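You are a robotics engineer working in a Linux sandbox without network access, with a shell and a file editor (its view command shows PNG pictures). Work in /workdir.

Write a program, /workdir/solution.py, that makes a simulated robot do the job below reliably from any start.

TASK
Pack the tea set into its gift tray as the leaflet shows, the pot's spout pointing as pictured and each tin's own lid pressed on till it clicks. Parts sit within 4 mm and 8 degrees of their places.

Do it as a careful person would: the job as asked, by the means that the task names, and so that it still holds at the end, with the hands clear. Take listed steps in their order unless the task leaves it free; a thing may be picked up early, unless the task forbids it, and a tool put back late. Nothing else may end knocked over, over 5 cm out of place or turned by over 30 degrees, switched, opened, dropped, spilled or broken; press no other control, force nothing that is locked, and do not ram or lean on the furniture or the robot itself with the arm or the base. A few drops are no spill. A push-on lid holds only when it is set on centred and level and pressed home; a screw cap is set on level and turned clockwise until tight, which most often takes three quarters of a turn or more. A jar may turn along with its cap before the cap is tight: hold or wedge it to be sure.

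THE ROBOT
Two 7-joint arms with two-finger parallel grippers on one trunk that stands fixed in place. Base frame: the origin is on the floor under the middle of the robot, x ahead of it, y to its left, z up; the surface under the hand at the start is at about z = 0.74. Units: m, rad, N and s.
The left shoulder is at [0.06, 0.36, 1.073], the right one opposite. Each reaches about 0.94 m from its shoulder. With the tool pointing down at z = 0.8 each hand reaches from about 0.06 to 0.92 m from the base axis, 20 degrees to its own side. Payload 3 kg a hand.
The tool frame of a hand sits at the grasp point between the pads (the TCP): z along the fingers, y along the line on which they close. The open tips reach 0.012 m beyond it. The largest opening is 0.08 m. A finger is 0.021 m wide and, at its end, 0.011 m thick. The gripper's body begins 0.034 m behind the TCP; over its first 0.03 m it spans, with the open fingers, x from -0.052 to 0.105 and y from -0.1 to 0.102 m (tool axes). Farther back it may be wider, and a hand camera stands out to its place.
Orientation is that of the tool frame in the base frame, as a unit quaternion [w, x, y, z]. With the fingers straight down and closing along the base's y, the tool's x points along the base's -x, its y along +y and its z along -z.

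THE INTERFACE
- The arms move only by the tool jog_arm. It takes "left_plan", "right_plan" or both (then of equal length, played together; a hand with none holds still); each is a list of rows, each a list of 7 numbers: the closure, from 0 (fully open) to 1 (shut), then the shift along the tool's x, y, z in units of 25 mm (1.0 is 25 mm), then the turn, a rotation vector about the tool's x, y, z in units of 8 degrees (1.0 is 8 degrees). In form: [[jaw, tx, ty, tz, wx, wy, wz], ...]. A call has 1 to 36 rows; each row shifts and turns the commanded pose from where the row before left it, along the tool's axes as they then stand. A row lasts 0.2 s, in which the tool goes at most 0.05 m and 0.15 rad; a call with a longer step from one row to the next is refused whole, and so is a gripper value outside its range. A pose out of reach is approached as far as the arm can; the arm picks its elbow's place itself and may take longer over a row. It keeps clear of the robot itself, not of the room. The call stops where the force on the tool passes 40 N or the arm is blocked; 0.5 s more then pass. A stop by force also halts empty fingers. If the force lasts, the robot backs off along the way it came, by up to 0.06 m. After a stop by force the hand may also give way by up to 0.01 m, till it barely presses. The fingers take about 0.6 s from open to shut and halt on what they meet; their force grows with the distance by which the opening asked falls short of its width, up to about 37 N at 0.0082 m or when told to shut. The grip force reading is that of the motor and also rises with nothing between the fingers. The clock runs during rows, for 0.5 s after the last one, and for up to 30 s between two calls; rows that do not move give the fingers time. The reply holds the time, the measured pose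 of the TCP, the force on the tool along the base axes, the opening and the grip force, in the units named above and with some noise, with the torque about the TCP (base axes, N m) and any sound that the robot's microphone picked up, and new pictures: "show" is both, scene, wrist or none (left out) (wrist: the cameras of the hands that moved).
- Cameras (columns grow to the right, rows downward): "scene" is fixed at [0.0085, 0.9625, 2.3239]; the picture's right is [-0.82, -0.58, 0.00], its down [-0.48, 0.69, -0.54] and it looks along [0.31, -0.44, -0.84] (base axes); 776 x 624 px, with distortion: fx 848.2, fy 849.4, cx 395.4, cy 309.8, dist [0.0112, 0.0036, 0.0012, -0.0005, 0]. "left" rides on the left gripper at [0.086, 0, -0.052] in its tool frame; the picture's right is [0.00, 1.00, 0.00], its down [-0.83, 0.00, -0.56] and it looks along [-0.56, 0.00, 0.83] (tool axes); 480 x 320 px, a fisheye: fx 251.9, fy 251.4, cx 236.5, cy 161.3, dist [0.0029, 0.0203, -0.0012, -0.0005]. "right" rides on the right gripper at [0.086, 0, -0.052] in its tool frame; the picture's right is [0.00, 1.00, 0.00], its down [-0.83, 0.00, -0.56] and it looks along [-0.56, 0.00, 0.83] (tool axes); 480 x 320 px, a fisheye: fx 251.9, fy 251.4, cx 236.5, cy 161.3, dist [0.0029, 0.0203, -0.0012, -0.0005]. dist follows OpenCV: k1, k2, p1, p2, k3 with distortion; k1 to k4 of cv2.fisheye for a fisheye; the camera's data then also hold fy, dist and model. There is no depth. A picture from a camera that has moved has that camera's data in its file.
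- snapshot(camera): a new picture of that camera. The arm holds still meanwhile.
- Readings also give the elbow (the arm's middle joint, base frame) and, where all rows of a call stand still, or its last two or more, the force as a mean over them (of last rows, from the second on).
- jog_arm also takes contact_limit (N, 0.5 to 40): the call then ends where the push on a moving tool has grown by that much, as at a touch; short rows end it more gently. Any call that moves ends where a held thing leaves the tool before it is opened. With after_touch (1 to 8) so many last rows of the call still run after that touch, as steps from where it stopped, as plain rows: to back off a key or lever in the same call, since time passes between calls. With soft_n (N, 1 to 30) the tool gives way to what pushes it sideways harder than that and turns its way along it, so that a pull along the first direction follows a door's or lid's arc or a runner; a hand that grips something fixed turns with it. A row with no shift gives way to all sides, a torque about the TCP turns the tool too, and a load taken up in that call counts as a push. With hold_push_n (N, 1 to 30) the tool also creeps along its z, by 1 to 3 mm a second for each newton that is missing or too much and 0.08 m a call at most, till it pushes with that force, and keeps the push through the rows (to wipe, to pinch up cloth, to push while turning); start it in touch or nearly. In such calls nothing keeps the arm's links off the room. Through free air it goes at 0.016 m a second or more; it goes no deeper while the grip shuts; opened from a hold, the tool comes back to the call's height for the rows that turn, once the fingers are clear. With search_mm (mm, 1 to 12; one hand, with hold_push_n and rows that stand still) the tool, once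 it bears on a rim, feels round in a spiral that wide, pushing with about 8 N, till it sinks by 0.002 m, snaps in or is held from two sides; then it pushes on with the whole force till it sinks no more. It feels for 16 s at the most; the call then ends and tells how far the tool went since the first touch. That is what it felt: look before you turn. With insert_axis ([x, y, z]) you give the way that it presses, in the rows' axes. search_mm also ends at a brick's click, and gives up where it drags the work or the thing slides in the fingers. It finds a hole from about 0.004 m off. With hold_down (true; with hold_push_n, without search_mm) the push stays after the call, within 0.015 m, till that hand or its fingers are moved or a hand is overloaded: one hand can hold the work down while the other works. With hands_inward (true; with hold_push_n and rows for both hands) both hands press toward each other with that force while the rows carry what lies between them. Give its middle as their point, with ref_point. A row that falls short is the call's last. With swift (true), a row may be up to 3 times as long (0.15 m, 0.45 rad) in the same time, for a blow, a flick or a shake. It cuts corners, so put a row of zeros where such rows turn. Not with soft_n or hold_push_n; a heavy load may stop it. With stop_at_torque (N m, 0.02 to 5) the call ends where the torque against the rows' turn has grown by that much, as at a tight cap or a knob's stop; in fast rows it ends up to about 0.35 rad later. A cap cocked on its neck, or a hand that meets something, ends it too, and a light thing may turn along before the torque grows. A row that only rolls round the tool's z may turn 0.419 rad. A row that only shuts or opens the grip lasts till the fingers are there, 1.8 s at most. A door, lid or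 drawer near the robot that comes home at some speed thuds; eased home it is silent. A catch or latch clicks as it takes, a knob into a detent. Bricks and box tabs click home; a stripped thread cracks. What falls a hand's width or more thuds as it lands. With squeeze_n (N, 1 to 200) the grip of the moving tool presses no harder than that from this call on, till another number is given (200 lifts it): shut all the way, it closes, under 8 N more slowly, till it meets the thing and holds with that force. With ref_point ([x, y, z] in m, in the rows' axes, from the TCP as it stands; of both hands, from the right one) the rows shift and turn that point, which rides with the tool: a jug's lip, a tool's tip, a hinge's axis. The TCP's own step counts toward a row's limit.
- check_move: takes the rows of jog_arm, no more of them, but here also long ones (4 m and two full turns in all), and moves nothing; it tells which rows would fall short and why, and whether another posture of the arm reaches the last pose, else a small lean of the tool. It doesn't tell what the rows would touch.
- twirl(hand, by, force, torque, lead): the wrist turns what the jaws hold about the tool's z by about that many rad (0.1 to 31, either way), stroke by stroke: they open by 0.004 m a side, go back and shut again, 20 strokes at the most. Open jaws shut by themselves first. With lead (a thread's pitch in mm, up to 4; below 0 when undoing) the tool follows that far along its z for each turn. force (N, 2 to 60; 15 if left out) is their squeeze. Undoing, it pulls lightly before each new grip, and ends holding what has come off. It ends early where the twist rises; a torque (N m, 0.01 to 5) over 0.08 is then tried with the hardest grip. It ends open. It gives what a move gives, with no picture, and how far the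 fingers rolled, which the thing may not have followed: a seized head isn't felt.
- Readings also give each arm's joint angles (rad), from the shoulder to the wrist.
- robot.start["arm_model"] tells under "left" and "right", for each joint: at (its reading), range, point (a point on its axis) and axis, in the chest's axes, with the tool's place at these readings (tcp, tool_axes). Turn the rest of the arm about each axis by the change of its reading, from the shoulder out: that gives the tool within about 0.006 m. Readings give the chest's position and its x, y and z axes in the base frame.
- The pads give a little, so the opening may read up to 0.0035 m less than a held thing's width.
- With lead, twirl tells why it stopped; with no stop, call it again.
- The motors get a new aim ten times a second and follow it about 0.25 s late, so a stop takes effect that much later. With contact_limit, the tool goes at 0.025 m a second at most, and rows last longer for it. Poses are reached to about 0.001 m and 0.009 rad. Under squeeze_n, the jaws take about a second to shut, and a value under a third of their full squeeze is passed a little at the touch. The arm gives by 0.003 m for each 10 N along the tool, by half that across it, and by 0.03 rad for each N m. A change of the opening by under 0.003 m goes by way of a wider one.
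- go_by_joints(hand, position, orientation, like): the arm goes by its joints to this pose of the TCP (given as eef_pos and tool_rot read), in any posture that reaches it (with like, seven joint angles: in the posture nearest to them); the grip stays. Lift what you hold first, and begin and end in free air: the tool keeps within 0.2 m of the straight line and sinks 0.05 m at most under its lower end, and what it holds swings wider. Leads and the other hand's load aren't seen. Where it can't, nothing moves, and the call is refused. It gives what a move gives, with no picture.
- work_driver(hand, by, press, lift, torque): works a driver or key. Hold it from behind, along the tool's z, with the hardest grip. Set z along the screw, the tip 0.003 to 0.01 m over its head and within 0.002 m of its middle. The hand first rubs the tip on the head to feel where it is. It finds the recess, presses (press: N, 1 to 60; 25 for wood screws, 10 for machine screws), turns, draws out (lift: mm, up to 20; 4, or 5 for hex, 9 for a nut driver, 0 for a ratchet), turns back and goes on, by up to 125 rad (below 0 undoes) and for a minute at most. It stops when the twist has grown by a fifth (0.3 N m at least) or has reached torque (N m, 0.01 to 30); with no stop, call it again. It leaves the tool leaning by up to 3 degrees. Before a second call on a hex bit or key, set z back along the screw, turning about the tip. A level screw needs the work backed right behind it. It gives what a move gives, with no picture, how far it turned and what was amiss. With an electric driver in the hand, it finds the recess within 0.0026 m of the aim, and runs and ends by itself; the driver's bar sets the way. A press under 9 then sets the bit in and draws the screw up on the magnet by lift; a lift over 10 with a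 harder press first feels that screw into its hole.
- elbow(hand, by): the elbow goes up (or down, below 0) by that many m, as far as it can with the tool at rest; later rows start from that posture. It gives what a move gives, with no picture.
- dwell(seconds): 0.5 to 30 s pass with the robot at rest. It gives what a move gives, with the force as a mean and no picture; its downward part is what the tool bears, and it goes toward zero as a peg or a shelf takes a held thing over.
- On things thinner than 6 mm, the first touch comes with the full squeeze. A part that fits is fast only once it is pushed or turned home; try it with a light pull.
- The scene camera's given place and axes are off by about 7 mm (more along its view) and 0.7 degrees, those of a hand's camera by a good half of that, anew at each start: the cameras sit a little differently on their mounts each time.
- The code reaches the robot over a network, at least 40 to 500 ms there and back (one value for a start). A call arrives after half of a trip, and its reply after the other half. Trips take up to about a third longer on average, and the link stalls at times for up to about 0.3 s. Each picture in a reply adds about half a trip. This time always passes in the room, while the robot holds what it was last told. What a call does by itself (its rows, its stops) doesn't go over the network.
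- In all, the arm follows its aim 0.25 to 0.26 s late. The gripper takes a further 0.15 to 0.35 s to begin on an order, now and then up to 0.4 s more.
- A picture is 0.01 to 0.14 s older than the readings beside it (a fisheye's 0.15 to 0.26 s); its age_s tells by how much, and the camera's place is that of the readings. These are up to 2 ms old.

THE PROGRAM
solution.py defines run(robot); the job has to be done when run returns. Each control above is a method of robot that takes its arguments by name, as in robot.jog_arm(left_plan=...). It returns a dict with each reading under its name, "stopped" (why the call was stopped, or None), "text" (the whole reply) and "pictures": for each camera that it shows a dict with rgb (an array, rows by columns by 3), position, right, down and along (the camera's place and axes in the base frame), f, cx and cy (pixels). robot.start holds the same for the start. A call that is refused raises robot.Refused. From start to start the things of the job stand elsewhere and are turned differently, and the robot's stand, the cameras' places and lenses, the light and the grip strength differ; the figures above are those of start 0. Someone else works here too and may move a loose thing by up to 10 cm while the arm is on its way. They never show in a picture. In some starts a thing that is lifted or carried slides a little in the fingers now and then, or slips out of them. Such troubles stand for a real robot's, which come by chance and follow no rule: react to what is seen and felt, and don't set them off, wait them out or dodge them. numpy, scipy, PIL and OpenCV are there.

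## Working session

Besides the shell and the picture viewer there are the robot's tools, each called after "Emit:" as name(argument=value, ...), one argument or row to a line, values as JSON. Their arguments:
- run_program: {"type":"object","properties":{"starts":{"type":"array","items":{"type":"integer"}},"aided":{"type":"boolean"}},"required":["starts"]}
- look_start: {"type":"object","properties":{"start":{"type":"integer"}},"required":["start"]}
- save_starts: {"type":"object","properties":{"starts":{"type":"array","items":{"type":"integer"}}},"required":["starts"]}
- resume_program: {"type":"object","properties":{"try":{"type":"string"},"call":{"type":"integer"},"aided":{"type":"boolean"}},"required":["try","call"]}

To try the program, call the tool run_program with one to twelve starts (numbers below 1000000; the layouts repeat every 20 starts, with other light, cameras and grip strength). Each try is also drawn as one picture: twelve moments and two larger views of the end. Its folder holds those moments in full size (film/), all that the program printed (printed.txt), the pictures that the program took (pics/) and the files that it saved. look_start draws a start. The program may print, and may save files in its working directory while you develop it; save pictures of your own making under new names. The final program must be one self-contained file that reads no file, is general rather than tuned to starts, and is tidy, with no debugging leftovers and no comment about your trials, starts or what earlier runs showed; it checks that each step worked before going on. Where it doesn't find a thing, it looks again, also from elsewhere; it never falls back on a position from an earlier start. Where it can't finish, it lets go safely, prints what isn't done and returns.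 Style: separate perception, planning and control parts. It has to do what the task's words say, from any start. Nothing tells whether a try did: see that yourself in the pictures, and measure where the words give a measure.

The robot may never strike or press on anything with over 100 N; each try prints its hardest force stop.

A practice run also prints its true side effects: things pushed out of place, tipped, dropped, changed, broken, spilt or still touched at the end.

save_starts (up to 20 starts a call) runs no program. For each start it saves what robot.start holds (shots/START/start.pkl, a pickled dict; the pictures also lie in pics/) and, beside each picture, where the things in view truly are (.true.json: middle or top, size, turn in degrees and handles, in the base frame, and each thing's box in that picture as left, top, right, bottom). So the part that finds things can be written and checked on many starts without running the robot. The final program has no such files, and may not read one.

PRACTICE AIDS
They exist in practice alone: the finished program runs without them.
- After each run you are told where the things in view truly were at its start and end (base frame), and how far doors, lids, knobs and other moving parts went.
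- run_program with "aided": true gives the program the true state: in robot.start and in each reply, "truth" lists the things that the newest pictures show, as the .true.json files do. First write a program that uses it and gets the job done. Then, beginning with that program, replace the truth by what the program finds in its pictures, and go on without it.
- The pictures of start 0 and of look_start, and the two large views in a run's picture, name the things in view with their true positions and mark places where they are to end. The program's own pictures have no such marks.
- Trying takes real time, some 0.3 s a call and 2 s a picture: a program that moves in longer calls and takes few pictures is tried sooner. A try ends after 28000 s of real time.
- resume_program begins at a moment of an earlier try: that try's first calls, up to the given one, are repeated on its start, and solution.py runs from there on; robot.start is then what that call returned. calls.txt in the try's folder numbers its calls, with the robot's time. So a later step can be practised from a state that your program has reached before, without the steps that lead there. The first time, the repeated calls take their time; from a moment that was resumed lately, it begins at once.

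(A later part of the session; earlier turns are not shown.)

```bash
cd /workdir && cat src/85_job.py src/52_room.py src/25_set.py
```

```text
# ======================================================================================
# Control: the job
# ======================================================================================

class Packer:
    """Packs the parts one by one, checking each step and starting it afresh where it failed."""

    SQUEEZE, LID_SQUEEZE, LID_PUSHES = 15, 30, (10, 20)  # N
    SEEKING = np.concatenate([np.zeros((2, 3)),  # the offsets at which a part is tried in its place, one after another
                              1.3 * MM * radial([180, 60, 300, 0, 120, 240]),
                              2.4 * MM * radial([150, 30, 270, 330, 90, 210])])
    MOST_TRIES, MOST_KNOCKS, ROUNDS = 16, 4, 4

    def __init__(self, robot):
        self.rig = Rig(robot)
        self.scout = Scout(self.rig)
        self.scene = self.planner = None
        self.tries = Counter()
        self.carried = None  # the move whose part is in the hand
        self.gripped = None  # that part's pose in the tool frame as the fingers closed
        self.doubted = set()  # parts that were hard to make out from right above
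        self.upset = None  # a place around which things may have been knocked

    def run(self):
        """Packs all that it can, checks the tray, and goes round again for whatever is amiss."""
        self.scene = self.scout.survey()
        self.planner = Planner(self.scene, {hand: arm.body for hand, arm in self.rig.arms.items()})
        for _ in range(self.ROUNDS):
            self.tries.clear()
            while part := self.next_part():
                self.tries[part] += 1
                if not self.attempt(self.advance, part):
                    self.clear_up()
                if sum(arm.knocks for arm in self.rig.arms.values()) > self.MOST_KNOCKS:
                    raise Setback("the arms keep running into something")
            if self.attempt(self.scout.check_tray) and all(part.packed for part in self.scene.parts):
                return

    def next_part(self):
        return next((part for part in self.scene.parts if not part.packed and self.tries[part] < self.MOST_TRIES
                     and (part.base is None or part.base.packed)), None)

    def attempt(self, action, *arguments):
        """Runs an action and backs off if it meets with a setback; tells whether it went well."""
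        try:
            action(*arguments)
        except Setback as setback:
            print(f"Setback: {setback}")
            self.back_off(setback)
            return False
        return True

    def empty_hand(self):
        for release in (self.set_aside, self.set_aside, self.set_aside, self.lower_and_release):
            if self.carried:
                self.attempt(release)

    def clear_up(self):
        """Empties the hand, and looks at what may have been knocked."""
        self.empty_hand()
        if self.upset is not None:
            place, self.upset = self.upset, None
            self.attempt(self.scout.look_around, place)

    def plan(self, choose, part):
        self.planner.hand, self.planner.carried = self.rig.arm.hand, self.carried
        return choose(part)

    def advance(self, part):
        """Looks closely at what is to be moved next for the sake of a part, and moves it."""
        if part.pose is None:
            self.tries[part] += 4
            self.scout.search_table()
        if part.pose is None:
            raise Setback(f"the {part.name} is nowhere to be seen")
        move, looked_at = self.plan(self.planner.next_move, part), {}
        while (subject := move.part if move else part) not in looked_at:
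            looked_at[subject] = self.scout.inspect(subject, move and move.hand)
            if subject is part and not part.clicks and self.scene.seated(part, part.pose):
                part.packed = True
                return
            move = self.plan(self.planner.next_move, part)
        if move is None:
            self.tries[part] += 2
            raise Setback(f"no hand can take the {part.name}")
        tools = [pose @ inverse(move.held) for pose in (move.part.pose, move.target)]
        try:
            self.take(move, looked_at[subject])
            self.deliver(move)
        except Setback as setback:
            self.planner.failed[move.hand] += [] if isinstance(setback, Slipped) else tools
            raise

    def take(self, move, views):
        """Hovers over the part, has a last look at it, goes down round it and grips it."""
        rig, part = self.rig, move.part
        arm, opening = rig.use(move.hand), move.width + 2 * move.gaps[0]
        arm.open_to(opening)
        grasp = part.pose @ inverse(move.held)
        top = part.cloud[:, 2].max() + 0.02 - grasp[2, 3]
        lift = UP * max(top, 0.028, rig.terrain().rise([grasp], opening, margin=6, clearance=6 * MM)[0])
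        onward = [grasp, *poses_of(rig.route(move.target @ inverse(move.held), move, start=grasp))]
        rig.approach(shifted(grasp, lift), onward=onward)
        self.confirm(part, arm.look(), views)
        grasp = part.pose @ inverse(move.held)
        arm.adjust(shifted(grasp, lift), tolerance=1.5 * MM)
        self.reach_down(grasp, part)
        tool = arm.pose
        arm.grip(self.LID_SQUEEZE if part.clicks else self.SQUEEZE)
        if not 0.7 * move.width - MM < arm.width < move.width + 3 * MM:
            arm.open_to(opening, wait=True)
            raise Bumped(f"the fingers did not close on the {part.name} as they should")
        move.held = shifted(move.held, (inverse(tool) @ grasp)[:3, 3] * (1, 0, 1))
        self.carried, self.gripped, arm.heard = move, move.held, ""
        self.scene.unpack(part)

    def reach_down(self, grasp, part):
        """Lowers the open fingers round a part, to just the height of the grasp."""
        arm = self.rig.arm
        touched = arm.feel(grasp, arm.SLOW)
        if not touched and abs(arm.pose[2, 3] - grasp[2, 3]) > 0.8 * MM:
            touched = arm.feel(grasp)
        if touched:
            if arm.pose[2, 3] - grasp[2, 3] > 3 * MM:
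                raise Bumped(f"the fingers met something on their way down to the {part.name}")
            arm.rise(MM)

    def confirm(self, part, view, earlier_views):
        """Makes sure that a part is still there, and measures it once more."""
        before, part.pose = part.pose, self.scene.remeasure(part, [view, *earlier_views]).pose
        if self.scene.shows(view, part) < (0.12 if part in self.doubted else 0.25):
            self.doubted.add(part)
            raise Setback(f"the {part.name} may no longer be where it was")
        self.doubted.discard(part)
        if part.shape.period and angle_between(before[:3, 0], part.pose[:3, 0]) > 15:
            raise Setback(f"the {part.name} is turned otherwise than it seemed")

    def hover(self, move, clearance):
        """The tool's pose over the target at which the hand and the part are that far above everything."""
        tool = move.target @ inverse(move.held)
        load = apply(move.held, move.part.shape.cloud[:300])
        return shifted(tool, UP * self.rig.terrain([move.part]).rise([tool], move.width, load, 6, clearance)[0])

    def holding(self):
        return self.rig.arm.width > 0.4 * self.carried.width

    def check_hold(self):
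        if not self.holding():
            raise Slipped(f"the {self.carried.part.name} has left the fingers")

    def sight(self, move):
        """Measures, in one picture, how the part sits in the fingers and where its place is."""
        scene, part = self.scene, move.part
        view = self.rig.arm.look()
        self.check_hold()
        part.pose = view.tool @ self.gripped
        fit = scene.fit_held(part, view)
        if fit.score > 0.2:
            part.pose, move.held = fit.pose, inverse(view.tool) @ fit.pose
        elif move.final:
            raise Setback(f"the {part.name} cannot be made out in the fingers")
        if move.final:
            spin = inverse(scene.goal(part)) @ move.target
            if not scene.track_tray([view]):
                raise TrayMoved("the tray is not where it was")
            if part.base:
                fit = scene.refit_standing(part.base, [view], 2)
                if fit.score > 0.2:
                    part.base.pose = fit.pose
            move.target = scene.goal(part) @ spin

    def line_up(self, move):
        """Brings the part straight over its target, by sight."""
        arm = self.rig.arm
        for _ in range(3):
            self.sight(move)
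            hover = self.hover(move, 12 * MM)
            miss = inverse(hover) @ arm.pose
            if np.linalg.norm((hover - arm.pose)[:2, 3]) < 4 * MM and tilt_of(miss) < 5:
                return
            arm.adjust(hover)

    def deliver(self, move):
        """Carries the part to its target, feels for its place there, and lets go."""
        arm, part = self.rig.arm, move.part
        self.rig.approach(self.hover(move, 12 * MM), move)
        for offset in self.SEEKING if move.final else self.SEEKING[:1]:
            self.line_up(move)
            if self.lower(move, offset) and (not move.snaps or self.press_home()):
                return self.let_go(move)
            arm.follow(([self.hover(move, 12 * MM)], arm.CAREFUL))
        raise Setback(f"the {part.name} does not go down into its place")

    def lower(self, move, offset):
        """Lowers the part till it bears on something; tells whether that is at about the height of its target."""
        arm = self.rig.arm
        tool = move.target @ inverse(move.held)
        above, below = (4 * MM, 8 * MM) if move.final else (12 * MM, 20 * MM)
        arm.adjust(shifted(self.hover(move, 4 * MM), offset))
        touched = arm.feel(shifted(tool, offset - below * UP))
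        self.check_hold()
        return arm.heard_click() or touched and arm.pose[2, 3] - tool[2, 3] < above

    def press_home(self):
        """Pushes the lid in the hand down onto its tin; tells whether it clicked."""
        arm = self.rig.arm
        for force in self.LID_PUSHES:
            arm.push(force)
            if arm.heard_click():
                return True
        return False

    def let_go(self, move):
        """Opens the fingers a little, draws them straight up and sees whether the part sits as it should."""
        scene, arm, part = self.scene, self.rig.arm, move.part
        part.pose, self.carried = arm.pose @ move.held, None
        if move.snaps:
            scene.join(part)
            part = part.base
        arm.open_to(move.width + 2 * move.gaps[1])
        arm.rise(MM, arm.CREEP)
        arm.rise(0.045, arm.GUARDED)
        if move.final:
            view = arm.look()
            scene.track_tray([view])
            fit = scene.remeasure(part, [view])
            part.packed = fit.score > 0.3 and scene.seated(part, fit.pose)
            part.pose = fit.pose if part.packed else part.pose

    def back_off(self, setback):
        """Takes the hand up from where a step failed, and notes what has to be looked at again."""
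        arm = self.rig.arm
        if isinstance(setback, (Slipped, Bumped)):
            self.upset = arm.pose[:3, 3]
        with suppress(Setback):
            if self.carried and self.carried.snaps and arm.heard_click():
                self.let_go(self.carried)
            elif arm.pose[2, 3] < self.scene.board_top + 0.12:
                arm.rise(0.04)
        with suppress(Setback):
            arm.settle(3)
        if self.carried and not self.holding():
            self.carried.part.pose, self.carried, self.upset = None, None, arm.pose[:3, 3]
        if isinstance(setback, TrayMoved):
            with suppress(Setback):
                self.scout.follow_tray()

    def set_aside(self):
        """Stands the part in the hand on a free spot of the board."""
        part = self.carried.part
        part.pose = self.rig.arm.pose @ self.carried.held
        move = self.plan(self.planner.onto_board, part)
        if move is None:
            return self.lower_and_release()
        self.carried = move
        try:
            self.deliver(move)
        except Setback:
            self.planner.failed[move.hand].append(move.target @ inverse(move.held))
            raise

    def lower_and_release(self):
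        """The last resort: sets what the hand holds down right under it."""
        arm, move = self.rig.arm, self.carried
        arm.feel(shifted(arm.pose, UP * (self.scene.table_top - arm.pose[2, 3])), arm.SLOW)
        move.final, self.upset = False, arm.pose[:3, 3]
        self.let_go(move)

    def finish(self):
        """Empties the hands, takes them away and prints what is not done."""
        self.empty_hand()
        for hand in list(self.rig.out):
            with suppress(Setback):
                self.rig.park(hand)
        undone = [part.name for part in (self.scene.parts if self.scene else leaflet_parts()) if not part.packed]
        print("Not packed: " + ", ".join(undone) if undone else "The tea set is packed.")


def run(robot):
    packer = Packer(robot)
    try:
        packer.run()
    except Setback as setback:
        print(f"Stopping: {setback}")
    finally:
        packer.finish()


# ======================================================================================
# Planning: room for the hand
# ======================================================================================

def skin(boxes, spacing):
    """Points all over the surfaces of boxes."""
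    points = []
    for low, high in boxes:
        axes = [np.linspace(a, b, 1 + int(np.ceil((b - a) / spacing))) for a, b in zip(low, high)]
        grid = np.stack(np.meshgrid(*axes), -1).reshape(-1, 3)
        points.append(grid[(np.isclose(grid, low) | np.isclose(grid, high)).any(1)])
    return np.concatenate(points).astype(np.float32)


PALM_SKIN = np.r_[skin(PALM_BOXES[[0, 3, 4]], 12 * MM), skin(PALM_BOXES[1:3], 18 * MM)]
FINGER_SKIN = skin(finger_boxes(0), 5.5 * MM)
FINGER_SIDES = np.repeat([1, -1], len(FINGER_SKIN) // 2)[:, None] * np.float32([0, 0.5, 0])


def hand_points(tools, openings):
    """Points on the fingers and on the rest of the hand, for each of a number of tool poses."""
    tools = np.asarray(tools, np.float32)
    fingers = FINGER_SKIN + np.float32(openings).reshape(-1, 1, 1) * FINGER_SIDES
    return [points @ tools[:, :3, :3].transpose(0, 2, 1) + tools[:, None, :3, 3] for points in (fingers, PALM_SKIN)]


class Terrain:
    """The heights of the ground and of all that stands on it, widened by each of a few margins."""

    MARGINS = (2, 4, 6, 10, 20)  # mm

    def __init__(self, scene, solids):
        self.plan = scene.plan
        heights = (scene.ground(self.plan.xy) + scene.clutter()).astype(np.float32)
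        for solid in solids:
            points = apply(solid.pose, solid.shape.points)
            np.maximum.at(heights, self.plan.index(points), points[:, 2])
        self.heights = {}
        for margin in self.MARGINS:
            size = 1 + 2 * round(margin * MM / self.plan.cell)
            self.heights[margin] = cv2.dilate(heights, cv2.getStructuringElement(cv2.MORPH_ELLIPSE, (size, size)))

    def headroom(self, points, margin):
        """The least height of each set of points over whatever lies within the margin of them."""
        return (points[..., 2] - self.heights[margin][self.plan.index(points)]).min(-1)

    def room(self, tools, openings):
        """For each tool pose, the widest margin (mm) that the fingers keep to their sides; 0 if the hand touches."""
        room = np.zeros(len(tools))
        for first in range(0, len(tools), 500):
            batch = slice(first, first + 500)
            fingers, palm = hand_points(tools[batch], openings[batch])
            for margin, palm_margin in ((2, 4), (4, 6), (6, 6), (10, 6)):
                clear = (self.headroom(fingers, margin) > MM) & (self.headroom(palm, palm_margin) > 3 * MM)
                room[batch][clear] = margin
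        return room

    def rise(self, tools, opening, load=None, margin=20, clearance=12 * MM):
        """How far each tool pose must rise for the hand, and the points that it holds, to pass over everything."""
        points = hand_points(tools, opening)
        if load is not None:
            points.append(np.array([apply(tool, load) for tool in tools]))
        return clearance - np.min([self.headroom(group, margin) for group in points], axis=0)

    def route(self, body, start, goal, opening, load=None):
        """The legs of a way from start to goal: straight up, across above everything, and straight down."""
        way = np.array([start, *body.glide(start, goal, fine=True)])
        cruise = (way[:, 2, 3] + self.rise(way, opening, load)).max()
        first, last = (shifted(pose, UP * max(cruise - pose[2, 3], 0)) for pose in (start, goal))
        return [first], body.glide(first, last), [goal]


# ======================================================================================
# Perception: the parts of the tea set, in mm
# ======================================================================================

TIN_RADIUS, NECK_RADIUS = 18.6, 17.0  # mm
LABEL_SPAN = 41  # degrees to either side of the tin's y axis


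def tin_shape(colour, closed=False):
    """A coloured can with a bare neck and two opposite labels, which have the colour of the neck."""
    neck = [(colour, [(NECK_RADIUS, 35.6)]), ("steel", [(NECK_RADIUS, 43.6), (16.4, 44.6), (0, 44.6)])]
    lid = [(colour, [(TIN_RADIUS, 36), (18.7, 49.2), (17.7, 50.1), (0, 50.2)])]
    body = lathe((colour, [(0, 0), (17.9, 0), (TIN_RADIUS, 0.7), (TIN_RADIUS, 35.4)]), *(lid if closed else neck))
    x, y, z = np.moveaxis(body.points, -1, 0)
    body.materials[(abs(y) > abs(x) * 1.1) & (z > 13) & (z < 32)] = "steel"
    ring = radial(np.arange(0, 360, 5))
    sides = np.repeat(radial(np.array([90, 90, 270, 270]) + LABEL_SPAN * np.array([-1, 1, -1, 1])), 7, axis=0)
    away = np.cross(UP, sides) * np.repeat([-1, 1, -1, 1], 7)[:, None]
    seams = [Seam(TIN_RADIUS * sides + np.tile(np.linspace(15, 30, 7), 4)[:, None] * UP, sides, away, "steel")]
    if not closed:
        seams.append(Seam(NECK_RADIUS * ring + 35.6 * UP, ring + UP, np.tile(UP, (len(ring), 1)), colour))
    return Shape([body], grips=[(28, 5), (31, 0), (28, 8), (14, 7)], period=180, seams=seams, is_tin=True)


def tin_lid_shape(colour):
    body = lathe((colour, [(0, 12.5), (17.3, 12.5), (17.3, 0), (18.5, 0), (18.7, 13), (17.7, 13.9), (0, 14)]))
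    return Shape([body], grips=[(8, 7), (9, 9), (5, 8), (3, 9)])


def cup_shape(colour):
    outside = [(0, 0), (11.3, 0), (12.4, 3), (15.8, 7), (19.1, 13.2), (20.4, 17.5), (22, 26.5), (23.5, 31.6)]
    inside = [(23.5, 33), (20.9, 33.6), (20.1, 31.9), (18.2, 22.4), (16.7, 13.2), (11.1, 6.1), (0, 4.6)]
    return Shape([lathe((colour, outside + inside))], grips=[(30, 1), (27, 5), (22, 6)])


def pot_shape():
    outside = [(0, 0), (16.6, 0), (21.2, 5.1), (25.3, 12.1), (27.6, 20.2), (26.9, 29.3), (23.4, 37.1), (17.1, 42.9)]
    body = lathe(("clay", [*outside, (15.6, 42.9)]), ("hollow", [(15.6, 40.5), (25.3, 24.3), (14.2, 3), (0, 3)]))
    spout = tube("clay", [(27.3, 20.4, 4.9), (37.2, 26.7, 4.5), (41.1, 34.4, 3.7), (47, 40.9, 2.9)], 180)
    handle = tube("clay", [(25.3, 34.9, 2.5), (35.4, 34.8, 2.5), (43.1, 32.4, 2.5), (45.1, 26.8, 2.5), (42, 22.2, 2.5),
                           (35.4, 19.3, 2.5), (27.3, 17.7, 2.5)])
    return Shape([body, spout, handle], grips=[(24, 4)], period=360)


def pot_lid_shape():
    body = lathe(("clay", [(0, 0), (12.4, 0), (13.4, 1), (13.4, 7.1), (19.2, 7.1), (19.3, 8.8), (13, 11.3), (5.2, 13.8),
                           (5.3, 17.3), (5.8, 22.8), (3.7, 23.9), (0, 25.2)]))
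    return Shape([body], grips=[(19, 9), (21, 9), (8, 8)])


def jug_shape():
    outside = [(0, 0), (16.3, 0), (18.9, 5.1), (21.8, 13.2), (23.2, 23.3), (21.7, 33.4), (20.2, 42.5), (21.4, 51.3)]
    inside = [(20.8, 52.3), (18.9, 52.3), (18.3, 51.3), (18, 44.5), (20.3, 22.3), (13.2, 4), (0, 3)]
    body = with_lip(lathe(("cream", outside + inside), sides=72), start=42.5, stretch=0.205, width=17)
    return Shape([body], grips=[(26, 5), (32, 4)], period=360)


def tortoise_shape():
    plinth = [(0, 0), (18.5, 0), (18.5, 13.8), (9.2, 13.8)]
    body = lathe(("brown", [*plinth, (9.2, 17.7), (13.9, 17.7), (13.7, 21), (11.1, 26), (7.3, 30), (0, 32)]))
    head = tube("brown", [(11.2, 19.3, 4.8), (18.2, 24.5, 2.8)], -90)
    legs = [tube("brown", [(10.2, 19.3, 3.1), (15.5, 14.7, 3.1)], heading) for heading in range(45, 360, 90)]
    ring = radial(np.arange(0, 360, 7.5))
    brink = Seam(18.5 * ring + 13.8 * UP, ring, np.tile(UP, (len(ring), 1)), "brown")
    return Shape([body, head], grips=[(20.5, 8), (21, 9), (8, 8)], period=360, seams=[brink], trim=legs)


def scoop_shape():
    half = [(4.3, 0), (9.9, 3.7), (12.1, 8.4), (13, 13.2), (10.2, 13.2), (9.4, 8.4), (7.6, 4.7), (3, 2.6)]
    body = channel("bamboo", [(0, 0), *half, *[(-y, z) for y, z in reversed(half)], (0, 0)], 109)
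    return Shape([body], grips=[(12, 7.6), (6, 8)], period=180)
```

```bash
cd /workdir && cat src/70_arm.py src/20_shapes.py; cat rl.py; cat a100.py
```

```text
# ======================================================================================
# Control: the arms
# ======================================================================================

class Setback(Exception):
    """A step that did not go as planned; the job goes on from a fresh look."""


class Slipped(Setback):
    pass


class Bumped(Setback):
    pass


class OutOfReach(Setback):
    pass


class TrayMoved(Setback):
    pass


class Arm:
    """Moves one hand along poses and keeps its latest readings."""

    SHIFT_UNIT, TURN_UNIT, MOST_ROWS = 0.025, np.radians(8), 36
    FAST, LADEN, CAREFUL, GUARDED, SLOW, CREEP = 0.045, 0.03, 0.012, 0.005, 0.003, 0.0012  # metres per row

    def __init__(self, robot, hand):
        self.robot, self.hand = robot, hand
        self.readings = dict(robot.start)
        self.heard = ""
        self.knocks = 0  # moves that the robot broke off because the arm ran into something
        self.jaw = 0.0
        self.bias = np.eye(4)  # from the tool's pose as read to its pose as the latest picture has it
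        self.body = Kinematics(robot.start, hand)
        self.camera = Camera(inverse(self.pose) @ given_pose(robot.start["pictures"][hand]))

    def reading(self, name):
        return self.readings[f"{self.hand}_{name}"]

    def _call(self, control, **arguments):
        try:
            reply = control(**arguments)
        except self.robot.Refused as refusal:
            raise OutOfReach(str(refusal)) from refusal
        self.readings.update(reply)
        self.heard += str(reply.get("heard", ""))
        return reply

    @property
    def pose_as_read(self):
        w, x, y, z = self.reading("tool_rot")
        return pose_of(Rotation.from_quat([x, y, z, w]).as_matrix(), self.reading("eef_pos"))

    @property
    def pose(self):
        return self.pose_as_read @ self.bias

    @property
    def width(self):
        return self.reading("grip_width")

    def heard_click(self):
        return "snap" in self.heard or "click" in self.heard

    def _rows(self, path, stride, start=None, swivel=0.13):
        rows, here = [], self.pose if start is None else start
        for goal in path:
            rotation, shift = here[:3, :3], goal[:3, 3] - here[:3, 3]
            spin = Rotation.from_matrix(rotation.T @ goal[:3, :3]).as_rotvec()
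            count = int(np.ceil(max(np.linalg.norm(shift) / stride, np.linalg.norm(spin) / swivel) - 1e-6))
            for _ in range(count):
                rows.append([self.jaw, *rotation.T @ shift / count / self.SHIFT_UNIT, *spin / count / self.TURN_UNIT])
                rotation = rotation @ Rotation.from_rotvec(spin / count).as_matrix()
            here = goal
        return [[float(value) for value in row] for row in rows]

    def _still(self, count):
        return [[float(self.jaw), 0.0, 0.0, 0.0, 0.0, 0.0, 0.0]] * count

    def _play(self, rows, **options):
        """Runs the rows. Returns whether they ended at a touch, and raises a Setback on any other stop."""
        for first in range(0, len(rows), self.MOST_ROWS):
            plan = {f"{self.hand}_plan": rows[first:first + self.MOST_ROWS]}
            reason = self._call(self.robot.jog_arm, **plan, **options)["stopped"]
            if reason is None:
                continue
            if "as much as was asked" in reason:
                return True
            if "left the tool" in reason:
                raise Slipped("the part has left the fingers")
            self.knocks += 1
            raise Bumped(reason.split(";")[0])
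        return False

    def can_follow(self, path):
        rows = self._rows(path, stride=1.0, swivel=1.0) + self._still(1)
        try:
            text = self.robot.check_move(**{f"{self.hand}_plan": rows})["text"]
        except self.robot.Refused:
            return False
        return "fall short" not in text

    def follow(self, *legs, settle=2):
        """Moves along legs, each a list of poses with its stride, pausing between them so as to cut no corner."""
        rows, here = [], self.pose
        for path, stride in legs:
            leg, here = self._rows(path, stride, here), path[-1]
            rows += self._still(1 if rows and leg else 0) + leg
        self._play(rows + self._still(settle))
        miss = inverse(here) @ self.pose
        if np.linalg.norm(miss[:3, 3]) > 0.012 or Rotation.from_matrix(miss[:3, :3]).magnitude() > 0.08:
            raise OutOfReach(f"the {self.hand} hand fell short of its aim")

    def settle(self, rows=1):
        self._play(self._still(rows))

    def adjust(self, goal, tolerance=0.8 * MM):
        """Brings the hand to a pose close by, taking up the play of its joints."""
        for _ in range(3):
            miss = inverse(goal) @ self.pose
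            if np.linalg.norm(miss[:3, 3]) < tolerance and Rotation.from_matrix(miss[:3, :3]).magnitude() < 0.015:
                return
            self.follow(([goal], self.CAREFUL), settle=1)

    def feel(self, goal, stride=CREEP, force=3.0):
        """Moves slowly towards a pose; tells whether it touched something on the way."""
        return self._play(self._rows([goal], stride), contact_limit=force)

    def open_to(self, width, wait=False):
        self.jaw = float(np.clip(1 - width / OPENING, 0, 1))
        if wait:
            self._play(self._still(3))

    def grip(self, force):
        self.jaw = 1.0
        self._play(self._still(3), squeeze_n=force)

    def push(self, force):
        """Presses along the fingers with that force."""
        self._play(self._still(10), hold_push_n=force)

    def rise(self, by, stride=CAREFUL):
        self.follow(([shifted(self.pose, by * UP)], stride))

    def elbow_sway(self):
        """How far the elbow stands beside the upright plane through the shoulder and the wrist."""
        wrist = apply(self.pose, np.array([0, 0, -0.21])) - self.body.shoulder
        return abs(unit(np.cross(UP, wrist)) @ (self.reading("elbow") - self.body.shoulder))

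    def raise_elbow(self):
        self._call(self.robot.elbow, hand=self.hand, by=0.3)

    def twisted(self):
        """Whether the upper arm has turned over, as it may when it passes through the upright."""
        return abs(self.reading("joint angles")[2]) > 1.3

    def untwist(self):
        """Goes by the joints to the resting pose, in the plain posture."""
        rest = self.body.rest
        x, y, z, w = Rotation.from_matrix(rest[:3, :3]).as_quat().tolist()
        self._call(self.robot.go_by_joints, hand=self.hand, position=rest[:3, 3].tolist(), orientation=[w, x, y, z],
                   like=self.body.plain_posture(rest[None])[0].tolist())

    def look(self):
        reply = self._call(self.robot.snapshot, camera=self.hand)
        view = View(reply["pictures"][self.hand], self.camera, self.width)
        self.bias = inverse(self.pose_as_read) @ view.tool
        return view


def poses_of(legs):
    return [pose for path, _ in legs for pose in path]


class Rig:
    """Both arms: one works over the table while the other waits at the side."""

    def __init__(self, robot):
        self.arms = {hand: Arm(robot, hand) for hand in HANDS}
        self.out = set(HANDS)
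        self.arm = self.arms["left"]
        self.scene = None

    def use(self, hand):
        for other in self.out - {hand}:
            self.park(other)
        self.arm, self.out = self.arms[hand], {hand}
        return self.arm

    def park(self, hand, move=None):
        """Takes a hand to its resting pose at the side, and the arm to its plain posture."""
        arm = self.arm = self.arms[hand]
        try:
            arm.follow(*self.route(arm.body.rest, move), settle=0)
        except OutOfReach:
            if arm.pose[2, 3] < arm.body.rest[2, 3] - 0.08:
                raise
            arm.untwist()
        if arm.twisted():
            arm.untwist()

    def terrain(self, but=()):
        return Terrain(self.scene, self.scene.known(but))

    def route(self, goal, move=None, start=None):
        """The legs of a free way to a pose, for the empty hand or for one that carries out a move."""
        arm = self.arm
        start = arm.pose if start is None else start
        if self.scene is None:
            return [(arm.body.glide(start, goal), arm.FAST)]
        load = apply(move.held, move.part.shape.cloud[:300]) if move else None
        up, across, down = self.terrain([move.part] if move else []).route(arm.body, start, goal, arm.width, load)
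        return [(up, arm.CAREFUL), (across, arm.LADEN if move else arm.FAST), (down, arm.CAREFUL)]

    def way_to(self, goal, move=None, onward=()):
        """A route that the arm is known to be able to follow, and to follow on from through some further poses."""
        arm = self.arm
        if arm.elbow_sway() > 0.1:
            arm.raise_elbow()
        for last_try in (not arm.twisted(), True):
            legs = self.route(goal, move)
            if arm.can_follow([*poses_of(legs), *onward]):
                return legs
            if last_try:
                raise OutOfReach(f"the {arm.hand} hand has no way to {goal[:3, 3].round(2)}")
            self.park(arm.hand, move)

    def approach(self, goal, move=None, onward=()):
        """Travels to a pose close above things, feeling its way on the last stretch down."""
        self.arm.follow(*self.way_to(goal, move, onward)[:-1], settle=0)
        if self.arm.pose[2, 3] > goal[2, 3] + 3 * MM and self.arm.feel(goal, self.arm.GUARDED, force=5):
            raise Bumped("the hand met something on its way down")
        self.arm.settle()

    def look_at(self, point, distance, heading, pitch):
        """A view of a point, with the hand as much higher or as much more aslant as it needs; None if out of reach."""
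        arm, mount = self.arm, self.arm.camera.mount
        rotation = attitude(heading, pitch)
        pose = pose_of(rotation, point - rotation @ (mount[:3, 3] + distance * mount[:3, 2]))
        sideways = radial(arm.body.bearing(point) + 90)
        poses = np.array([nudged(pose, np.r_[0, 0, 0, np.radians(lean) * sideways], point)
                          for lean in (0, 10, -10, 20, -20, 30, -30, 40)])
        if self.scene:
            poses[:, 2, 3] += np.maximum(self.terrain().rise(poses, OPENING), 0)
        if arm.jaw < 1:
            arm.open_to(OPENING)
        for pose in poses[arm.body.solve(poses) > 0.08][:2]:
            with suppress(OutOfReach):
                arm.follow(*self.way_to(pose))
                return arm.look()
        return None

# ======================================================================================
# Perception: solid models
# ======================================================================================

@dataclass
class Patch:
    """A grid of surface points (mm) with their outward normals and their materials."""
    points: np.ndarray
    normals: np.ndarray
    materials: np.ndarray

    def __post_init__(self):
        self.materials = np.broadcast_to(self.materials, self.points.shape[:2]).astype(object)


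@dataclass
class Seam:
    """Points (mm) where a face or its material ends, the normals there, and the directions out of the face."""
    points: np.ndarray
    normals: np.ndarray
    across: np.ndarray
    material: str


def resampled(outline, spacing=2.0, sharp=40.0):
    """Points along a 2D outline, its normals to the right, and the number of each point's segment.

    Normals blend across gentle bends; a sharp corner is listed once for each of its sides.
    """
    outline = np.asarray(outline, float)
    steps = np.diff(outline, axis=0)
    flat = unit(steps) @ [[0, -1], [1, 0]]
    points, normals, segments = [], [], []
    for i, step in enumerate(steps):
        ends = [unit(flat[i] + flat[j]) if 0 <= j < len(flat) and angle_between(flat[i], flat[j]) < sharp
                else flat[i] for j in (i - 1, i + 1)]
        for t in np.linspace(0, 1, 1 + int(np.ceil(np.linalg.norm(step) / spacing))):
            point, normal = outline[i] + t * step, unit((1 - t) * ends[0] + t * ends[1])
            if t > 0 or not normals or not np.allclose(normal, normals[-1]):
                points.append(point)
                normals.append(normal)
                segments.append(i)
    return np.array(points), np.array(normals), segments


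def lathe(*sections, sides=48):
    """A body of revolution from (material, [(radius, height), ...]) sections that join end to end."""
    outline = [point for _, points in sections for point in points]
    materials = [material for material, points in sections for _ in points][1:]
    points, normals, segments = resampled(outline)
    angles = np.linspace(0, 2 * np.pi, sides + 1)

    def spun(rz):
        return np.stack(np.broadcast_arrays(rz[:, :1] * np.cos(angles), rz[:, :1] * np.sin(angles), rz[:, 1:]), -1)
    return Patch(spun(points), spun(normals), [[materials[i]] for i in segments])


def tube(material, path, heading=0.0):
    """A round limb along (reach, height, radius) points in the upright plane of that heading."""
    path = np.asarray(path, float)
    run = np.r_[0, np.cumsum(np.linalg.norm(np.diff(path[:, :2], axis=0), axis=1))]
    stops = np.linspace(0, run[-1], 2 + int(run[-1] / 1.5))
    reach, height, radius = (np.interp(stops, run, column) for column in path.T)
    spine = np.stack([reach, 0 * reach, height], -1)
    along = unit(np.gradient(spine, axis=0))
    angles = np.linspace(0, 2 * np.pi, 13)[:, None]
    normals = np.cos(angles) * [0, 1, 0] + np.sin(angles) * np.cross(along, [0, 1, 0])[:, None]
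    points = spine[:, None] + radius[:, None, None] * normals
    points = np.concatenate([points, points[-1:], spine[-1] + 0 * points[-1:]])
    normals = np.concatenate([normals, along[-1] + 0 * normals[:2]])
    return Patch(points @ turn("z", heading).T, normals @ turn("z", heading).T, material)


def channel(material, outline, length):
    """A bar along x with that (y, z) cross-section."""
    section, across, _ = resampled(outline, spacing=3.0)
    xs = length / 2 * np.r_[-1, np.linspace(-1, 1, 28), 1]
    points = np.stack(np.broadcast_arrays(xs, section[:, :1], section[:, 1:]), -1)
    normals = np.stack(np.broadcast_arrays(0 * xs, across[:, :1], across[:, 1:]), -1)
    normals[:, 0], normals[:, -1] = (-1, 0, 0), (1, 0, 0)
    return Patch(points, normals, material)


def with_lip(patch, start, stretch, width):
    """The vessel with a pouring lip drawn out towards -x above the height 'start'."""
    x, y, z = np.moveaxis(patch.points, -1, 0)
    share = np.clip((z - start) / (z.max() - start), 0, 1) ** 2 * np.exp(-(np.degrees(np.arctan2(y, -x)) / width) ** 2)
    points = patch.points * (1 + share[..., None] * [stretch, stretch, 0])
    around = unit(np.gradient(points, axis=1))
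    normals = unit(patch.normals - around * (patch.normals * around).sum(-1, keepdims=True))
    return Patch(points, normals, patch.materials)


class Shape:
    """A part's surface, in a frame with the origin under its foot and z along its axis.

    'grips' lists where the pads may bear, the best first: the height, and how far beyond the TCP that lies (mm).
    'period' is the turn about z after which it looks the same again, or None if it is round.
    'is_tin' tells that it bears labels, and that it may also be gripped by its two ends.
    'trim' lists patches that show in pictures but are too slight to stop the pads.
    """

    def __init__(self, patches, grips, period=None, seams=(), is_tin=False, trim=()):
        self.grips, self.period, self.seams, self.is_tin = np.array(grips) * MM, period, seams, is_tin
        firm, patches = sum(p.materials.size for p in patches), [*patches, *trim]
        self.points = np.concatenate([p.points.reshape(-1, 3) for p in patches]) * MM
        self.normals = np.concatenate([p.normals.reshape(-1, 3) for p in patches])
        self.materials = np.array([MATERIAL_INDEX[name] for p in patches for name in p.materials.ravel()])
        self.height = self.points[:, 2].max()
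        self.centre = UP * self.height / 2
        self.reach = np.linalg.norm(self.points - self.centre, axis=1).max()
        self.long = self.reach > 3 * self.height
        self.shows_spin = period is not None and not is_tin  # in its contour
        self.links = self._links(patches)
        self._fill(patches)
        cells = np.round(self.points / (3 * MM) + self.normals * 0.3).astype(int)
        self.sparse = np.unique(cells[:firm], axis=0, return_index=True)[1]
        self.sparse = self.sparse[np.argsort(self.sparse * 0.618034 % 1)]
        self.cloud = self.points[self.sparse]
        foot = self.cloud[self.cloud[:, 2] < 0.3 * MM]
        self.tipping = np.degrees(np.arctan2(foot[:, 1].max(), self.cloud[:, 2].mean()))  # the lean at which it topples
        self.hull = np.unique(ConvexHull(self.cloud[:300]).equations.round(5), axis=0)

    @staticmethod
    def _links(patches):
        """Index pairs of neighbouring grid points."""
        links, first = [], 0
        for patch in patches:
            rows, columns = patch.points.shape[:2]
            index = first + np.arange(rows * columns).reshape(rows, columns)
            links += [np.c_[index[:-1].ravel(), index[1:].ravel()], np.c_[index[:, :-1].ravel(), index[:, 1:].ravel()]]
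            first += index.size
        return np.concatenate(links).T

    def _fill(self, patches):
        """Marks the 1 mm cells that the surface runs through."""
        self.corner = np.floor(self.points.min(0) / MM) - 2
        self.cells = np.zeros((np.ceil(self.points.max(0) / MM) - self.corner + 3).astype(int), bool)
        for patch in patches:
            fine = cv2.resize(patch.points, None, fx=7, fy=5, interpolation=cv2.INTER_LINEAR)
            self.cells[tuple(np.round(fine.reshape(-1, 3) - self.corner).astype(int).T)] = True

    def blocks(self, points, eye):
        """Whether the surface lies between each point and the eye (all in the shape's frame)."""
        rays = unit(eye - points)
        nearest = ((self.centre - points) * rays).sum(1)
        first = np.maximum(nearest - self.reach, 0)
        steps = np.arange(0, 2 * self.reach / MM, 1.2, dtype=np.float32)
        start = ((points + rays * first[:, None]) / MM - self.corner + 0.5).astype(np.float32)
        index = 0
        for axis, size in enumerate(self.cells.shape):
            along = start[:, axis, None] + rays[:, axis, None].astype(np.float32) * steps
            index = index * size + np.clip(along.astype(np.int32), 0, size - 1)
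        return self.cells.ravel()[index].any(1)

    def outline(self, eye):
        """The visible contour: its points, their outward directions across the line of sight, and materials."""
        facing = (self.normals * (eye - self.points)).sum(1)
        front = facing > 0
        a, b = self.links[:, front[self.links[0]] != front[self.links[1]]]
        t = (facing[a] / (facing[a] - facing[b]))[:, None]
        points = self.points[a] * (1 - t) + self.points[b] * t
        directions = unit(self.normals[a] * (1 - t) + self.normals[b] * t)
        materials, normals = self.materials[np.where(front[a], a, b)], directions
        for seam in self.seams:
            sight = unit(eye - seam.points * MM)
            seen = (sight * seam.normals).sum(1) > 0.25
            points = np.r_[points, seam.points[seen] * MM]
            directions = np.r_[directions, unit(np.cross(sight, np.cross(seam.across, seam.normals)))[seen]]
            normals = np.r_[normals, seam.normals[seen]]
            materials = np.r_[materials, np.full(seen.sum(), MATERIAL_INDEX[seam.material])]
        seen = ~self.blocks(points + 1.3 * MM * normals, eye)
        return points[seen], directions[seen], materials[seen]

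    def face(self, eye, count=200):
        """A sample of the visible surface points and their materials."""
        index = self.sparse[(self.normals[self.sparse] * unit(eye - self.cloud)).sum(1) > 0.3][:count]
        index = index[~self.blocks(self.points[index] + 1.3 * MM * self.normals[index], eye)]
        return self.points[index], self.materials[index]
"""run-log helpers"""
import os; os.environ['OMP_NUM_THREADS']='1'; os.environ['OPENBLAS_NUM_THREADS']='1'
import glob,pickle
exec(''.join(open(f).read() for f in sorted(glob.glob('/workdir/src/*.py'))))
np.set_printoptions(precision=2,suppress=True,linewidth=160)
TN={'pot':'small clay pot','lid of the pot':'small clay pot lid','jug':'cream sharing jug','scoop':'bamboo leaf scoop','tortoise':'clay tortoise',**{f'{c} tin':f'small {c} tin' for c in('red','green','black')},**{f'lid of the {c} tin':f'{c} tin lid' for c in('red','green','black')}}
def tname(p): return TN.get(p.name) or p.name.split('(')[1][:-1]+' tasting cup'
def short(p): return p.name.replace('lid of the ','L-').replace(' tin','T').replace(' ','')[:8]
def mm(v): return '('+','.join('%.1f'%x for x in np.ravel(v)/MM)+')'
PARTS=leaflet_parts()
class Run:
    def __init__(s,name):
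        s.name=name; s.L=L=pickle.load(open(f'/workdir/runs/{name}/log.pkl','rb')); s.cams={h:Camera(*c) for h,c in L['cameras'].items()}; s.events=L['events']; s._v={}
    def view(s,i):
        if i not in s._v:
            if len(s._v)>25: s._v.clear()
            d=s.L['views'][i]; pic={**d['pic'],'rgb':cv2.imdecode(d['pic']['rgb'],1)}; v=View(pic,s.cams[d['hand']],d['width']); v.truth=d['truth']; v.id=i; v.hand=d['hand']; s._v[i]=v
        return s._v[i]
    def scene(s,st):
        sc=Scene(np.array(s.L['survey']['tray'])); sv=s.L['survey']; sc.board,sc.board_half,sc.colourful,sc.leaflet=sv['board'],sv['board_half'],sv['colourful'],sv['leaflet']; sc.tray=st['tray']
        import copy
        ps={p.name:copy.copy(p) for p in PARTS}
        for p in ps.values():
            if p.base: p.base=ps[p.base.name]
        sc.parts=list(ps.values())
        for p in list(sc.parts):
            if p.name not in st['names']: sc.join(p)
        for n,pose,k in zip(st['names'],st['poses'],st['packed']): ps[n].pose,ps[n].packed=pose,k
        return sc
    def ev(s,kind,name=None):
        for e in s.events:
            if e['kind']==kind and (name is None or name in e['state']['names'][e['part']]): yield e
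def truth(v,p,near=None):
    tt=[t for t in (v.truth or []) if t['name']==tname(p)]
    if not tt: return None
    near=p.middle if near is None else near
    return min(tt,key=lambda t:np.linalg.norm(near-t['centre']))
def crop(v,solids,point,label='',half=.05,size=300,dots=True):
    c=v.project(point); r=half*v.focal[0]/np.linalg.norm(v.eye-point); k=size/2/r
    M=np.array([[k,0,size/2-k*c[0]],[0,k,size/2-k*c[1]]])
    im=np.clip(cv2.warpAffine(v.rgb/v.camera.grey*130,M,(size,size),flags=cv2.INTER_CUBIC),0,255).astype(np.uint8)
    for s in solids:
        if s.pose is None or not dots: continue
        p=s.shape.outline(apply(inverse(s.pose),v.eye))[0]
        for a in (v.project(apply(s.pose,p))@M[:,:2].T+M[:,2])[::2]: cv2.circle(im,tuple(int(round(x)) for x in a),0,(0,255,255),-1)
    cv2.putText(im,label,(2,12),0,.42,(255,255,0),1); return im
def sheet(ims,name,n=4):
    ims=list(ims)+[ims[0]*0]*(-len(ims)%n); cv2.imwrite('/workdir/v/'+name,np.vstack([np.hstack(ims[i:i+n]) for i in range(0,len(ims),n)])[...,::-1])
def recal(r):
    """use the recalibrated cameras of an old run; returns a function that maps a logged state to the new tray height"""
    f='/workdir/cache/recal_%s.pkl'%r.name
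    if os.path.exists(f):
        c=pickle.load(open(f,'rb'))
        for h in HANDS: r.cams[h].error=c[h]
        r.dz=c['z','left']-r.L['survey']['tray'][2,3]
        old=r.scene
        def scene(st):
            sc=old(st); sc.tray=shifted(sc.tray,r.dz*UP); return sc
        r.scene=scene
    return r
from rl import *
ims=[]
r=Run('019_start634'); e=list(r.ev('review','scoop'))[-1]; sc=r.scene(e['state']); p=sc.parts[e['part']]
for i in e['views']: ims.append(crop(r.view(i),[p],p.middle,'634 v%d'%i,half=.1,size=450))
print(p.middle,apply(inverse(sc.tray),p.middle))
r=Run('019_start625')
E=[e for e in r.ev('examine','lid of the pot') if np.linalg.norm(e['place'][:2]-(.5,.37))<.012]
print([(e['views'],round(e['score'],2)) for e in E])
for e in (E[0],E[-1]):
    sc=r.scene(e['state']); p=sc.parts[e['part']]
    for i in e['views']: ims.append(crop(r.view(i),[Solid(p.shape,e['pose'])],np.array([.5,.37,.8]),'625 v%d %.2f'%(i,e['score']),half=.05,size=450))
sheet(ims,'a.png',3)
```

```bash
cd /workdir && cat src/00_head.py src/50_kin.py src/37_leaflet.py; grep -n "PALM_BOXES\|def finger_boxes" -A8 src/30_view.py | head -60; grep -n "TRAY_HALF" src/33_tray.py | head -3
```

```text
"""Packs the tea set into its gift tray in the order and the arrangement of the leaflet.

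Perception  fits solid models of the tray and the parts to the pictures of the hand cameras.
Planning    picks a hand and a grasp that clear the surroundings at both ends of a move.
Control     carries the moves out and checks each of them by sight and by touch.

Lengths are in metres unless a name or a comment says mm. Poses are 4x4 matrices in the base frame.
"""
import itertools
from collections import Counter
from contextlib import suppress
from dataclasses import dataclass, field
from functools import cached_property

import cv2
import numpy as np
from scipy import ndimage
from scipy.linalg import block_diag
from scipy.spatial import ConvexHull
from scipy.spatial.transform import Rotation

MM = 1e-3
UP = np.array([0.0, 0.0, 1.0])
HANDS = ("left", "right")


# ======================================================================================
# Geometry
# ======================================================================================

def unit(v):
    return v / (np.linalg.norm(v, axis=-1, keepdims=True) + 1e-12)


def radial(degrees):
    """Level unit vectors at those headings."""
    angles = np.radians(degrees)
    return np.stack([np.cos(angles), np.sin(angles), 0 * angles], -1)


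def turn(axis, degrees):
    """Rotation matrix about 'x', 'y', 'z' or a unit vector."""
    if isinstance(axis, str):
        axis = np.eye(3)["xyz".index(axis)]
    return Rotation.from_rotvec(np.radians(degrees) * np.asarray(axis)).as_matrix()


def pose_of(rotation=np.eye(3), position=(0, 0, 0)):
    pose = np.eye(4)
    pose[:3, :3], pose[:3, 3] = rotation, position
    return pose


def inverse(pose):
    return pose_of(pose[:3, :3].T, -pose[:3, :3].T @ pose[:3, 3])


def apply(pose, points):
    return points @ pose[:3, :3].T + pose[:3, 3]


def shifted(pose, by):
    return pose_of(pose[:3, :3], pose[:3, 3] + by)


def nudged(pose, step, pivot):
    """The pose shifted by step[:3] and turned by the rotation vector step[3:] about the pivot."""
    rotation = Rotation.from_rotvec(step[3:]).as_matrix()
    return pose_of(rotation @ pose[:3, :3], pivot + step[:3] + rotation @ (pose[:3, 3] - pivot))


def angle_between(a, b):
    return np.degrees(np.arccos(np.clip(unit(a) @ unit(b), -1, 1)))


def tilt_of(pose):
    return angle_between(pose[:3, 2], UP)


def heading_of(vector):
    return np.degrees(np.arctan2(vector[..., 1], vector[..., 0]))


def wrapped(degrees, period=360.0):
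    return (degrees + period / 2) % period - period / 2


def swing(a, b):
    """The smallest rotation that takes direction a to direction b."""
    axis = np.cross(a, b)
    if np.linalg.norm(axis) < 1e-9:
        axis = np.cross(a, [0.6, 0.8, 0.0])
    return turn(unit(axis), angle_between(a, b))


# ======================================================================================
# Planning: reach
# ======================================================================================

DOWN = np.diag([-1.0, 1.0, -1.0])  # fingers down, closing along y, the camera on the robot's side


def attitude(heading, pitch=0.0):
    """The tool's axes at that heading; a positive pitch raises the camera's side of the hand."""
    return turn("z", heading) @ turn("y", pitch) @ DOWN


def lean_of(pose):
    """The rotation vector by which the tool leans from straight down."""
    return Rotation.from_matrix(swing(-UP, pose[:3, 2])).as_rotvec()


def wrist_of(poses):
    return poses[..., :3, 3] - 0.21 * poses[..., :3, 2]


class Kinematics:
    """The arm's joints, for judging its reach."""

    STRETCHED = 0.47  # the elbow's angle when the arm is straight
    WRIST_TWIST = 1.9  # past this angle of the forearm's roll the wrist may bend the other way and hang low
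    KEEP_OFF = 0.31  # the least distance of the wrist from the column under either shoulder

    def __init__(self, start, hand):
        model = start["arm_model"][hand]
        chest = pose_of(np.array(start["chest axes"], float).T, start["chest position"])
        self.side = 1 if hand == "left" else -1
        self.zero = np.array(model["at"])
        self.limits = np.array(model["range"]).T
        self.points = apply(chest, np.array(model["point"]))
        self.axes = unit(np.array(model["axis"]) @ chest[:3, :3].T)
        self.tool = chest @ pose_of(Rotation.from_matrix(np.array(model["tool_axes"]).T).as_matrix(), model["tcp"])
        self.shoulder, self.other_shoulder = self.points[0], self.points[0] * (1, -1, 1)
        self.rest = pose_of(attitude(30 * self.side), self.shoulder + (0.26, 0.34 * self.side, 0.03))

    def bearing(self, points):
        return heading_of(points - self.shoulder)

    def roll(self, poses):
        """The hand's heading apart from its lean, unwound to lie within the travel of the last joint."""
        middle = self.bearing(poses[..., :3, 3]) - 45 * self.side
        heading = np.degrees(np.arctan2(-poses[..., 1, 0] - poses[..., 0, 1], poses[..., 1, 1] - poses[..., 0, 0]))
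        return middle + wrapped(heading - middle)

    def glide(self, start, goal, fine=False):
        """Poses from start to goal, straight but for skirting the shoulders, rolling the way the last joint allows."""
        lean0, lean1, roll0, roll1 = lean_of(start), lean_of(goal), self.roll(start), self.roll(goal)
        degrees = max(abs(roll1 - roll0), np.degrees(np.linalg.norm(lean1 - lean0)))
        distance = np.linalg.norm((goal - start)[:3, 3])
        count = 1 + int(degrees / 8 + distance / 0.015 if fine else max(degrees / 36, distance / 0.18))
        poses = np.array([pose_of(Rotation.from_rotvec(lean0 + t * (lean1 - lean0)).as_matrix()
                                  @ attitude(roll0 + t * (roll1 - roll0)), start[:3, 3] + t * (goal - start)[:3, 3])
                          for t in np.arange(1, count + 1) / count])
        for shoulder in (self.shoulder, self.other_shoulder):
            away = (wrist_of(poses[:-1]) - shoulder) * (1, 1, 0)
            lacking = self.KEEP_OFF + 0.025 - np.linalg.norm(away, axis=1, keepdims=True)
            poses[:-1, :3, 3] += unit(away) * np.clip(lacking, 0, None) * (distance > 0.1)
        return list(poses)

    def forward(self, joints):
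        """For rows of joint angles: the tool's axes and place, and each joint's axis and a point on it."""
        rotation, shift = np.tile(np.eye(3), (len(joints), 1, 1)), np.zeros((len(joints), 3))
        axes, points = [], []
        for axis, point, angle in zip(self.axes, self.points, (joints - self.zero).T[..., None, None]):
            axes.append(rotation @ axis)
            points.append(rotation @ point + shift)
            cross = np.array([[0, -axis[2], axis[1]], [axis[2], 0, -axis[0]], [-axis[1], axis[0], 0]])
            rotation = rotation @ (np.eye(3) + np.sin(angle) * cross + (1 - np.cos(angle)) * (cross @ cross))
            shift = points[-1] - rotation @ point
        return rotation @ self.tool[:3, :3], rotation @ self.tool[:3, 3] + shift, np.stack(axes, 1), np.stack(points, 1)

    def plain_posture(self, poses):
        """Rough joint angles for poses, with the elbow up and in line with the hand."""
        bearing = np.radians(self.bearing(poses[:, :3, 3]))
        joints = np.tile([0, 0.4, 0, 1.9, 0, 0.85, 0], (len(poses), 1))
        joints[:, 0] = -self.side * bearing
        joints[:, 6] = self.side * (np.radians(self.roll(poses)) - bearing)
        return joints

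    def solve(self, poses):
        """For each pose, with the elbow up: the angle (rad) that the tightest joint has left, or -1 out of reach."""
        poses = np.asarray(poses)
        joints = self.plain_posture(poses)
        ease = np.array([1, 1, 0.4, 1, 1, 1, 1])
        left = np.arange(len(poses))
        for _ in range(25):
            rotations, places, axes, points = self.forward(joints[left])
            spin = np.cross(rotations, poses[left, :3, :3], axis=1).sum(-1) / 2
            miss = np.c_[poses[left, :3, 3] - places, 0.3 * spin]
            columns = np.dstack([np.cross(axes, places[:, None] - points), 0.3 * axes]) * ease[:, None]
            gram = columns.transpose(0, 2, 1) @ columns + 2e-4 * np.eye(6)
            step = (columns @ np.linalg.solve(gram, miss[..., None]))[..., 0] * ease
            joints[left] += step / np.maximum(1, abs(step).max(1, keepdims=True) / 0.35)
            joints[:, 3] = np.maximum(joints[:, 3], self.STRETCHED)
            left = left[np.linalg.norm(miss, axis=1) > 2 * MM]
            if not len(left):
                break
        spare = np.minimum(joints - self.limits[0], self.limits[1] - joints)
        spare[:, 3] = np.minimum(spare[:, 3], joints[:, 3] - self.STRETCHED)
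        spare[:, 4] = self.WRIST_TWIST - abs(joints[:, 4])
        spare[:, 5] = np.minimum(spare[:, 5], joints[:, 5])
        spare[left] = -1.0
        room = np.linalg.norm((wrist_of(poses) - self.other_shoulder)[:, :2], axis=1) - self.KEEP_OFF
        return np.minimum(spare.min(1), 3 * room)

    def reaches(self, point, pitches=(0,)):
        """Whether the hand gets to a point with its fingers down, or at one of the given pitches."""
        return (self.solve([pose_of(attitude(self.bearing(point), pitch), point) for pitch in pitches]) > 0.1).any()


# ======================================================================================
# The job as the leaflet shows it
# ======================================================================================

LID_SEAT = 36 * MM  # the height of a lid's foot over that of its pot or tin


@dataclass(eq=False)
class Part(Solid):
    name: str = ""
    seat: np.ndarray = None  # its pose when packed, in the frame of the tray or of its base
    base: Solid = None  # the part that it is the lid of
    joined: Shape = None  # for a lid that clicks on: the shape that it and its base then make together
    packed: bool = False

    @property
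    def clicks(self):
        return self.joined is not None


def leaflet_parts():
    """The parts in the order of the leaflet's steps. Their shapes' axes are drawn parallel to the tray's."""
    def in_pocket(name, shape, pocket):
        x, y, _ = POCKETS[pocket]
        return Part(shape, name=name, seat=pose_of(position=(x * MM, y * MM, -POCKET_DEPTH)))

    def lid_of(base, shape, joined=None):
        return Part(shape, name=f"lid of the {base.name}", seat=pose_of(position=LID_SEAT * UP), base=base,
                    joined=joined)

    pot = in_pocket("pot", pot_shape(), "pot")
    colours = ("red", "green", "black")
    tins = [in_pocket(f"{colour} tin", tin_shape(colour), f"tin {i + 1}") for i, colour in enumerate(colours)]
    lids = [lid_of(tin, tin_lid_shape(colour), tin_shape(colour, closed=True)) for tin, colour in zip(tins, colours)]
    glazes = {"green": cup_shape("celadon"), "white": cup_shape("white"), "blue": cup_shape("blue")}
    cups = [in_pocket(f"cup {i + 1} ({glaze})", glazes[glaze], f"cup {i + 1}")
            for i, glaze in enumerate(("green", "white", "blue", "blue", "white", "green"))]
    scoop = Part(scoop_shape(), name="scoop", seat=pose_of(position=(SLOT[0] * MM, SLOT[1] * MM, -SLOT_DEPTH)))
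    return [pot, lid_of(pot, pot_lid_shape()), in_pocket("jug", jug_shape(), "jug"), *tins, *lids,
            scoop, in_pocket("tortoise", tortoise_shape(), "tortoise"), *cups]
7:PALM_BOXES = MM * np.array([  # lowest and highest corner in the tool frame
8-    [(-35, -102, -46), (35, 102, -34)],
9-    [(-53, -102, -120), (53, 102, -46)],
10-    [(-53, -53, -260), (53, 53, -120)],
11-    [(68, -20, -85), (96, 20, -44)],
12-    [(96, -20, -95), (115, 20, -56)]])
13-FINGER_BOXES = MM * np.array([  # the same, with y counted from the face of the pad
14-    [(-10.5, 0, -7), (10.5, 11.5, 12)],
15-    [(-10.5, 3, -20), (10.5, 20, -7)],
--
19:def finger_boxes(width):
20-    boxes = FINGER_BOXES + [0, width / 2, 0]
21-    return np.concatenate([boxes, np.sort(boxes * [1, -1, 1], axis=1)])
22-
23-
24-def corners_of(boxes):
25-    picks = np.array(list(itertools.product((0, 1), repeat=3)))
26-    return boxes[:, picks, np.arange(3)]
27-
7:TRAY_HALF = np.array([189, 111]) * MM
71:        return within(self.pose, TRAY_HALF, points) & (points[:, 2] < self.pose[2, 3] + MM)
116:        inside = (abs(local) < TRAY_HALF).all(-1)
```

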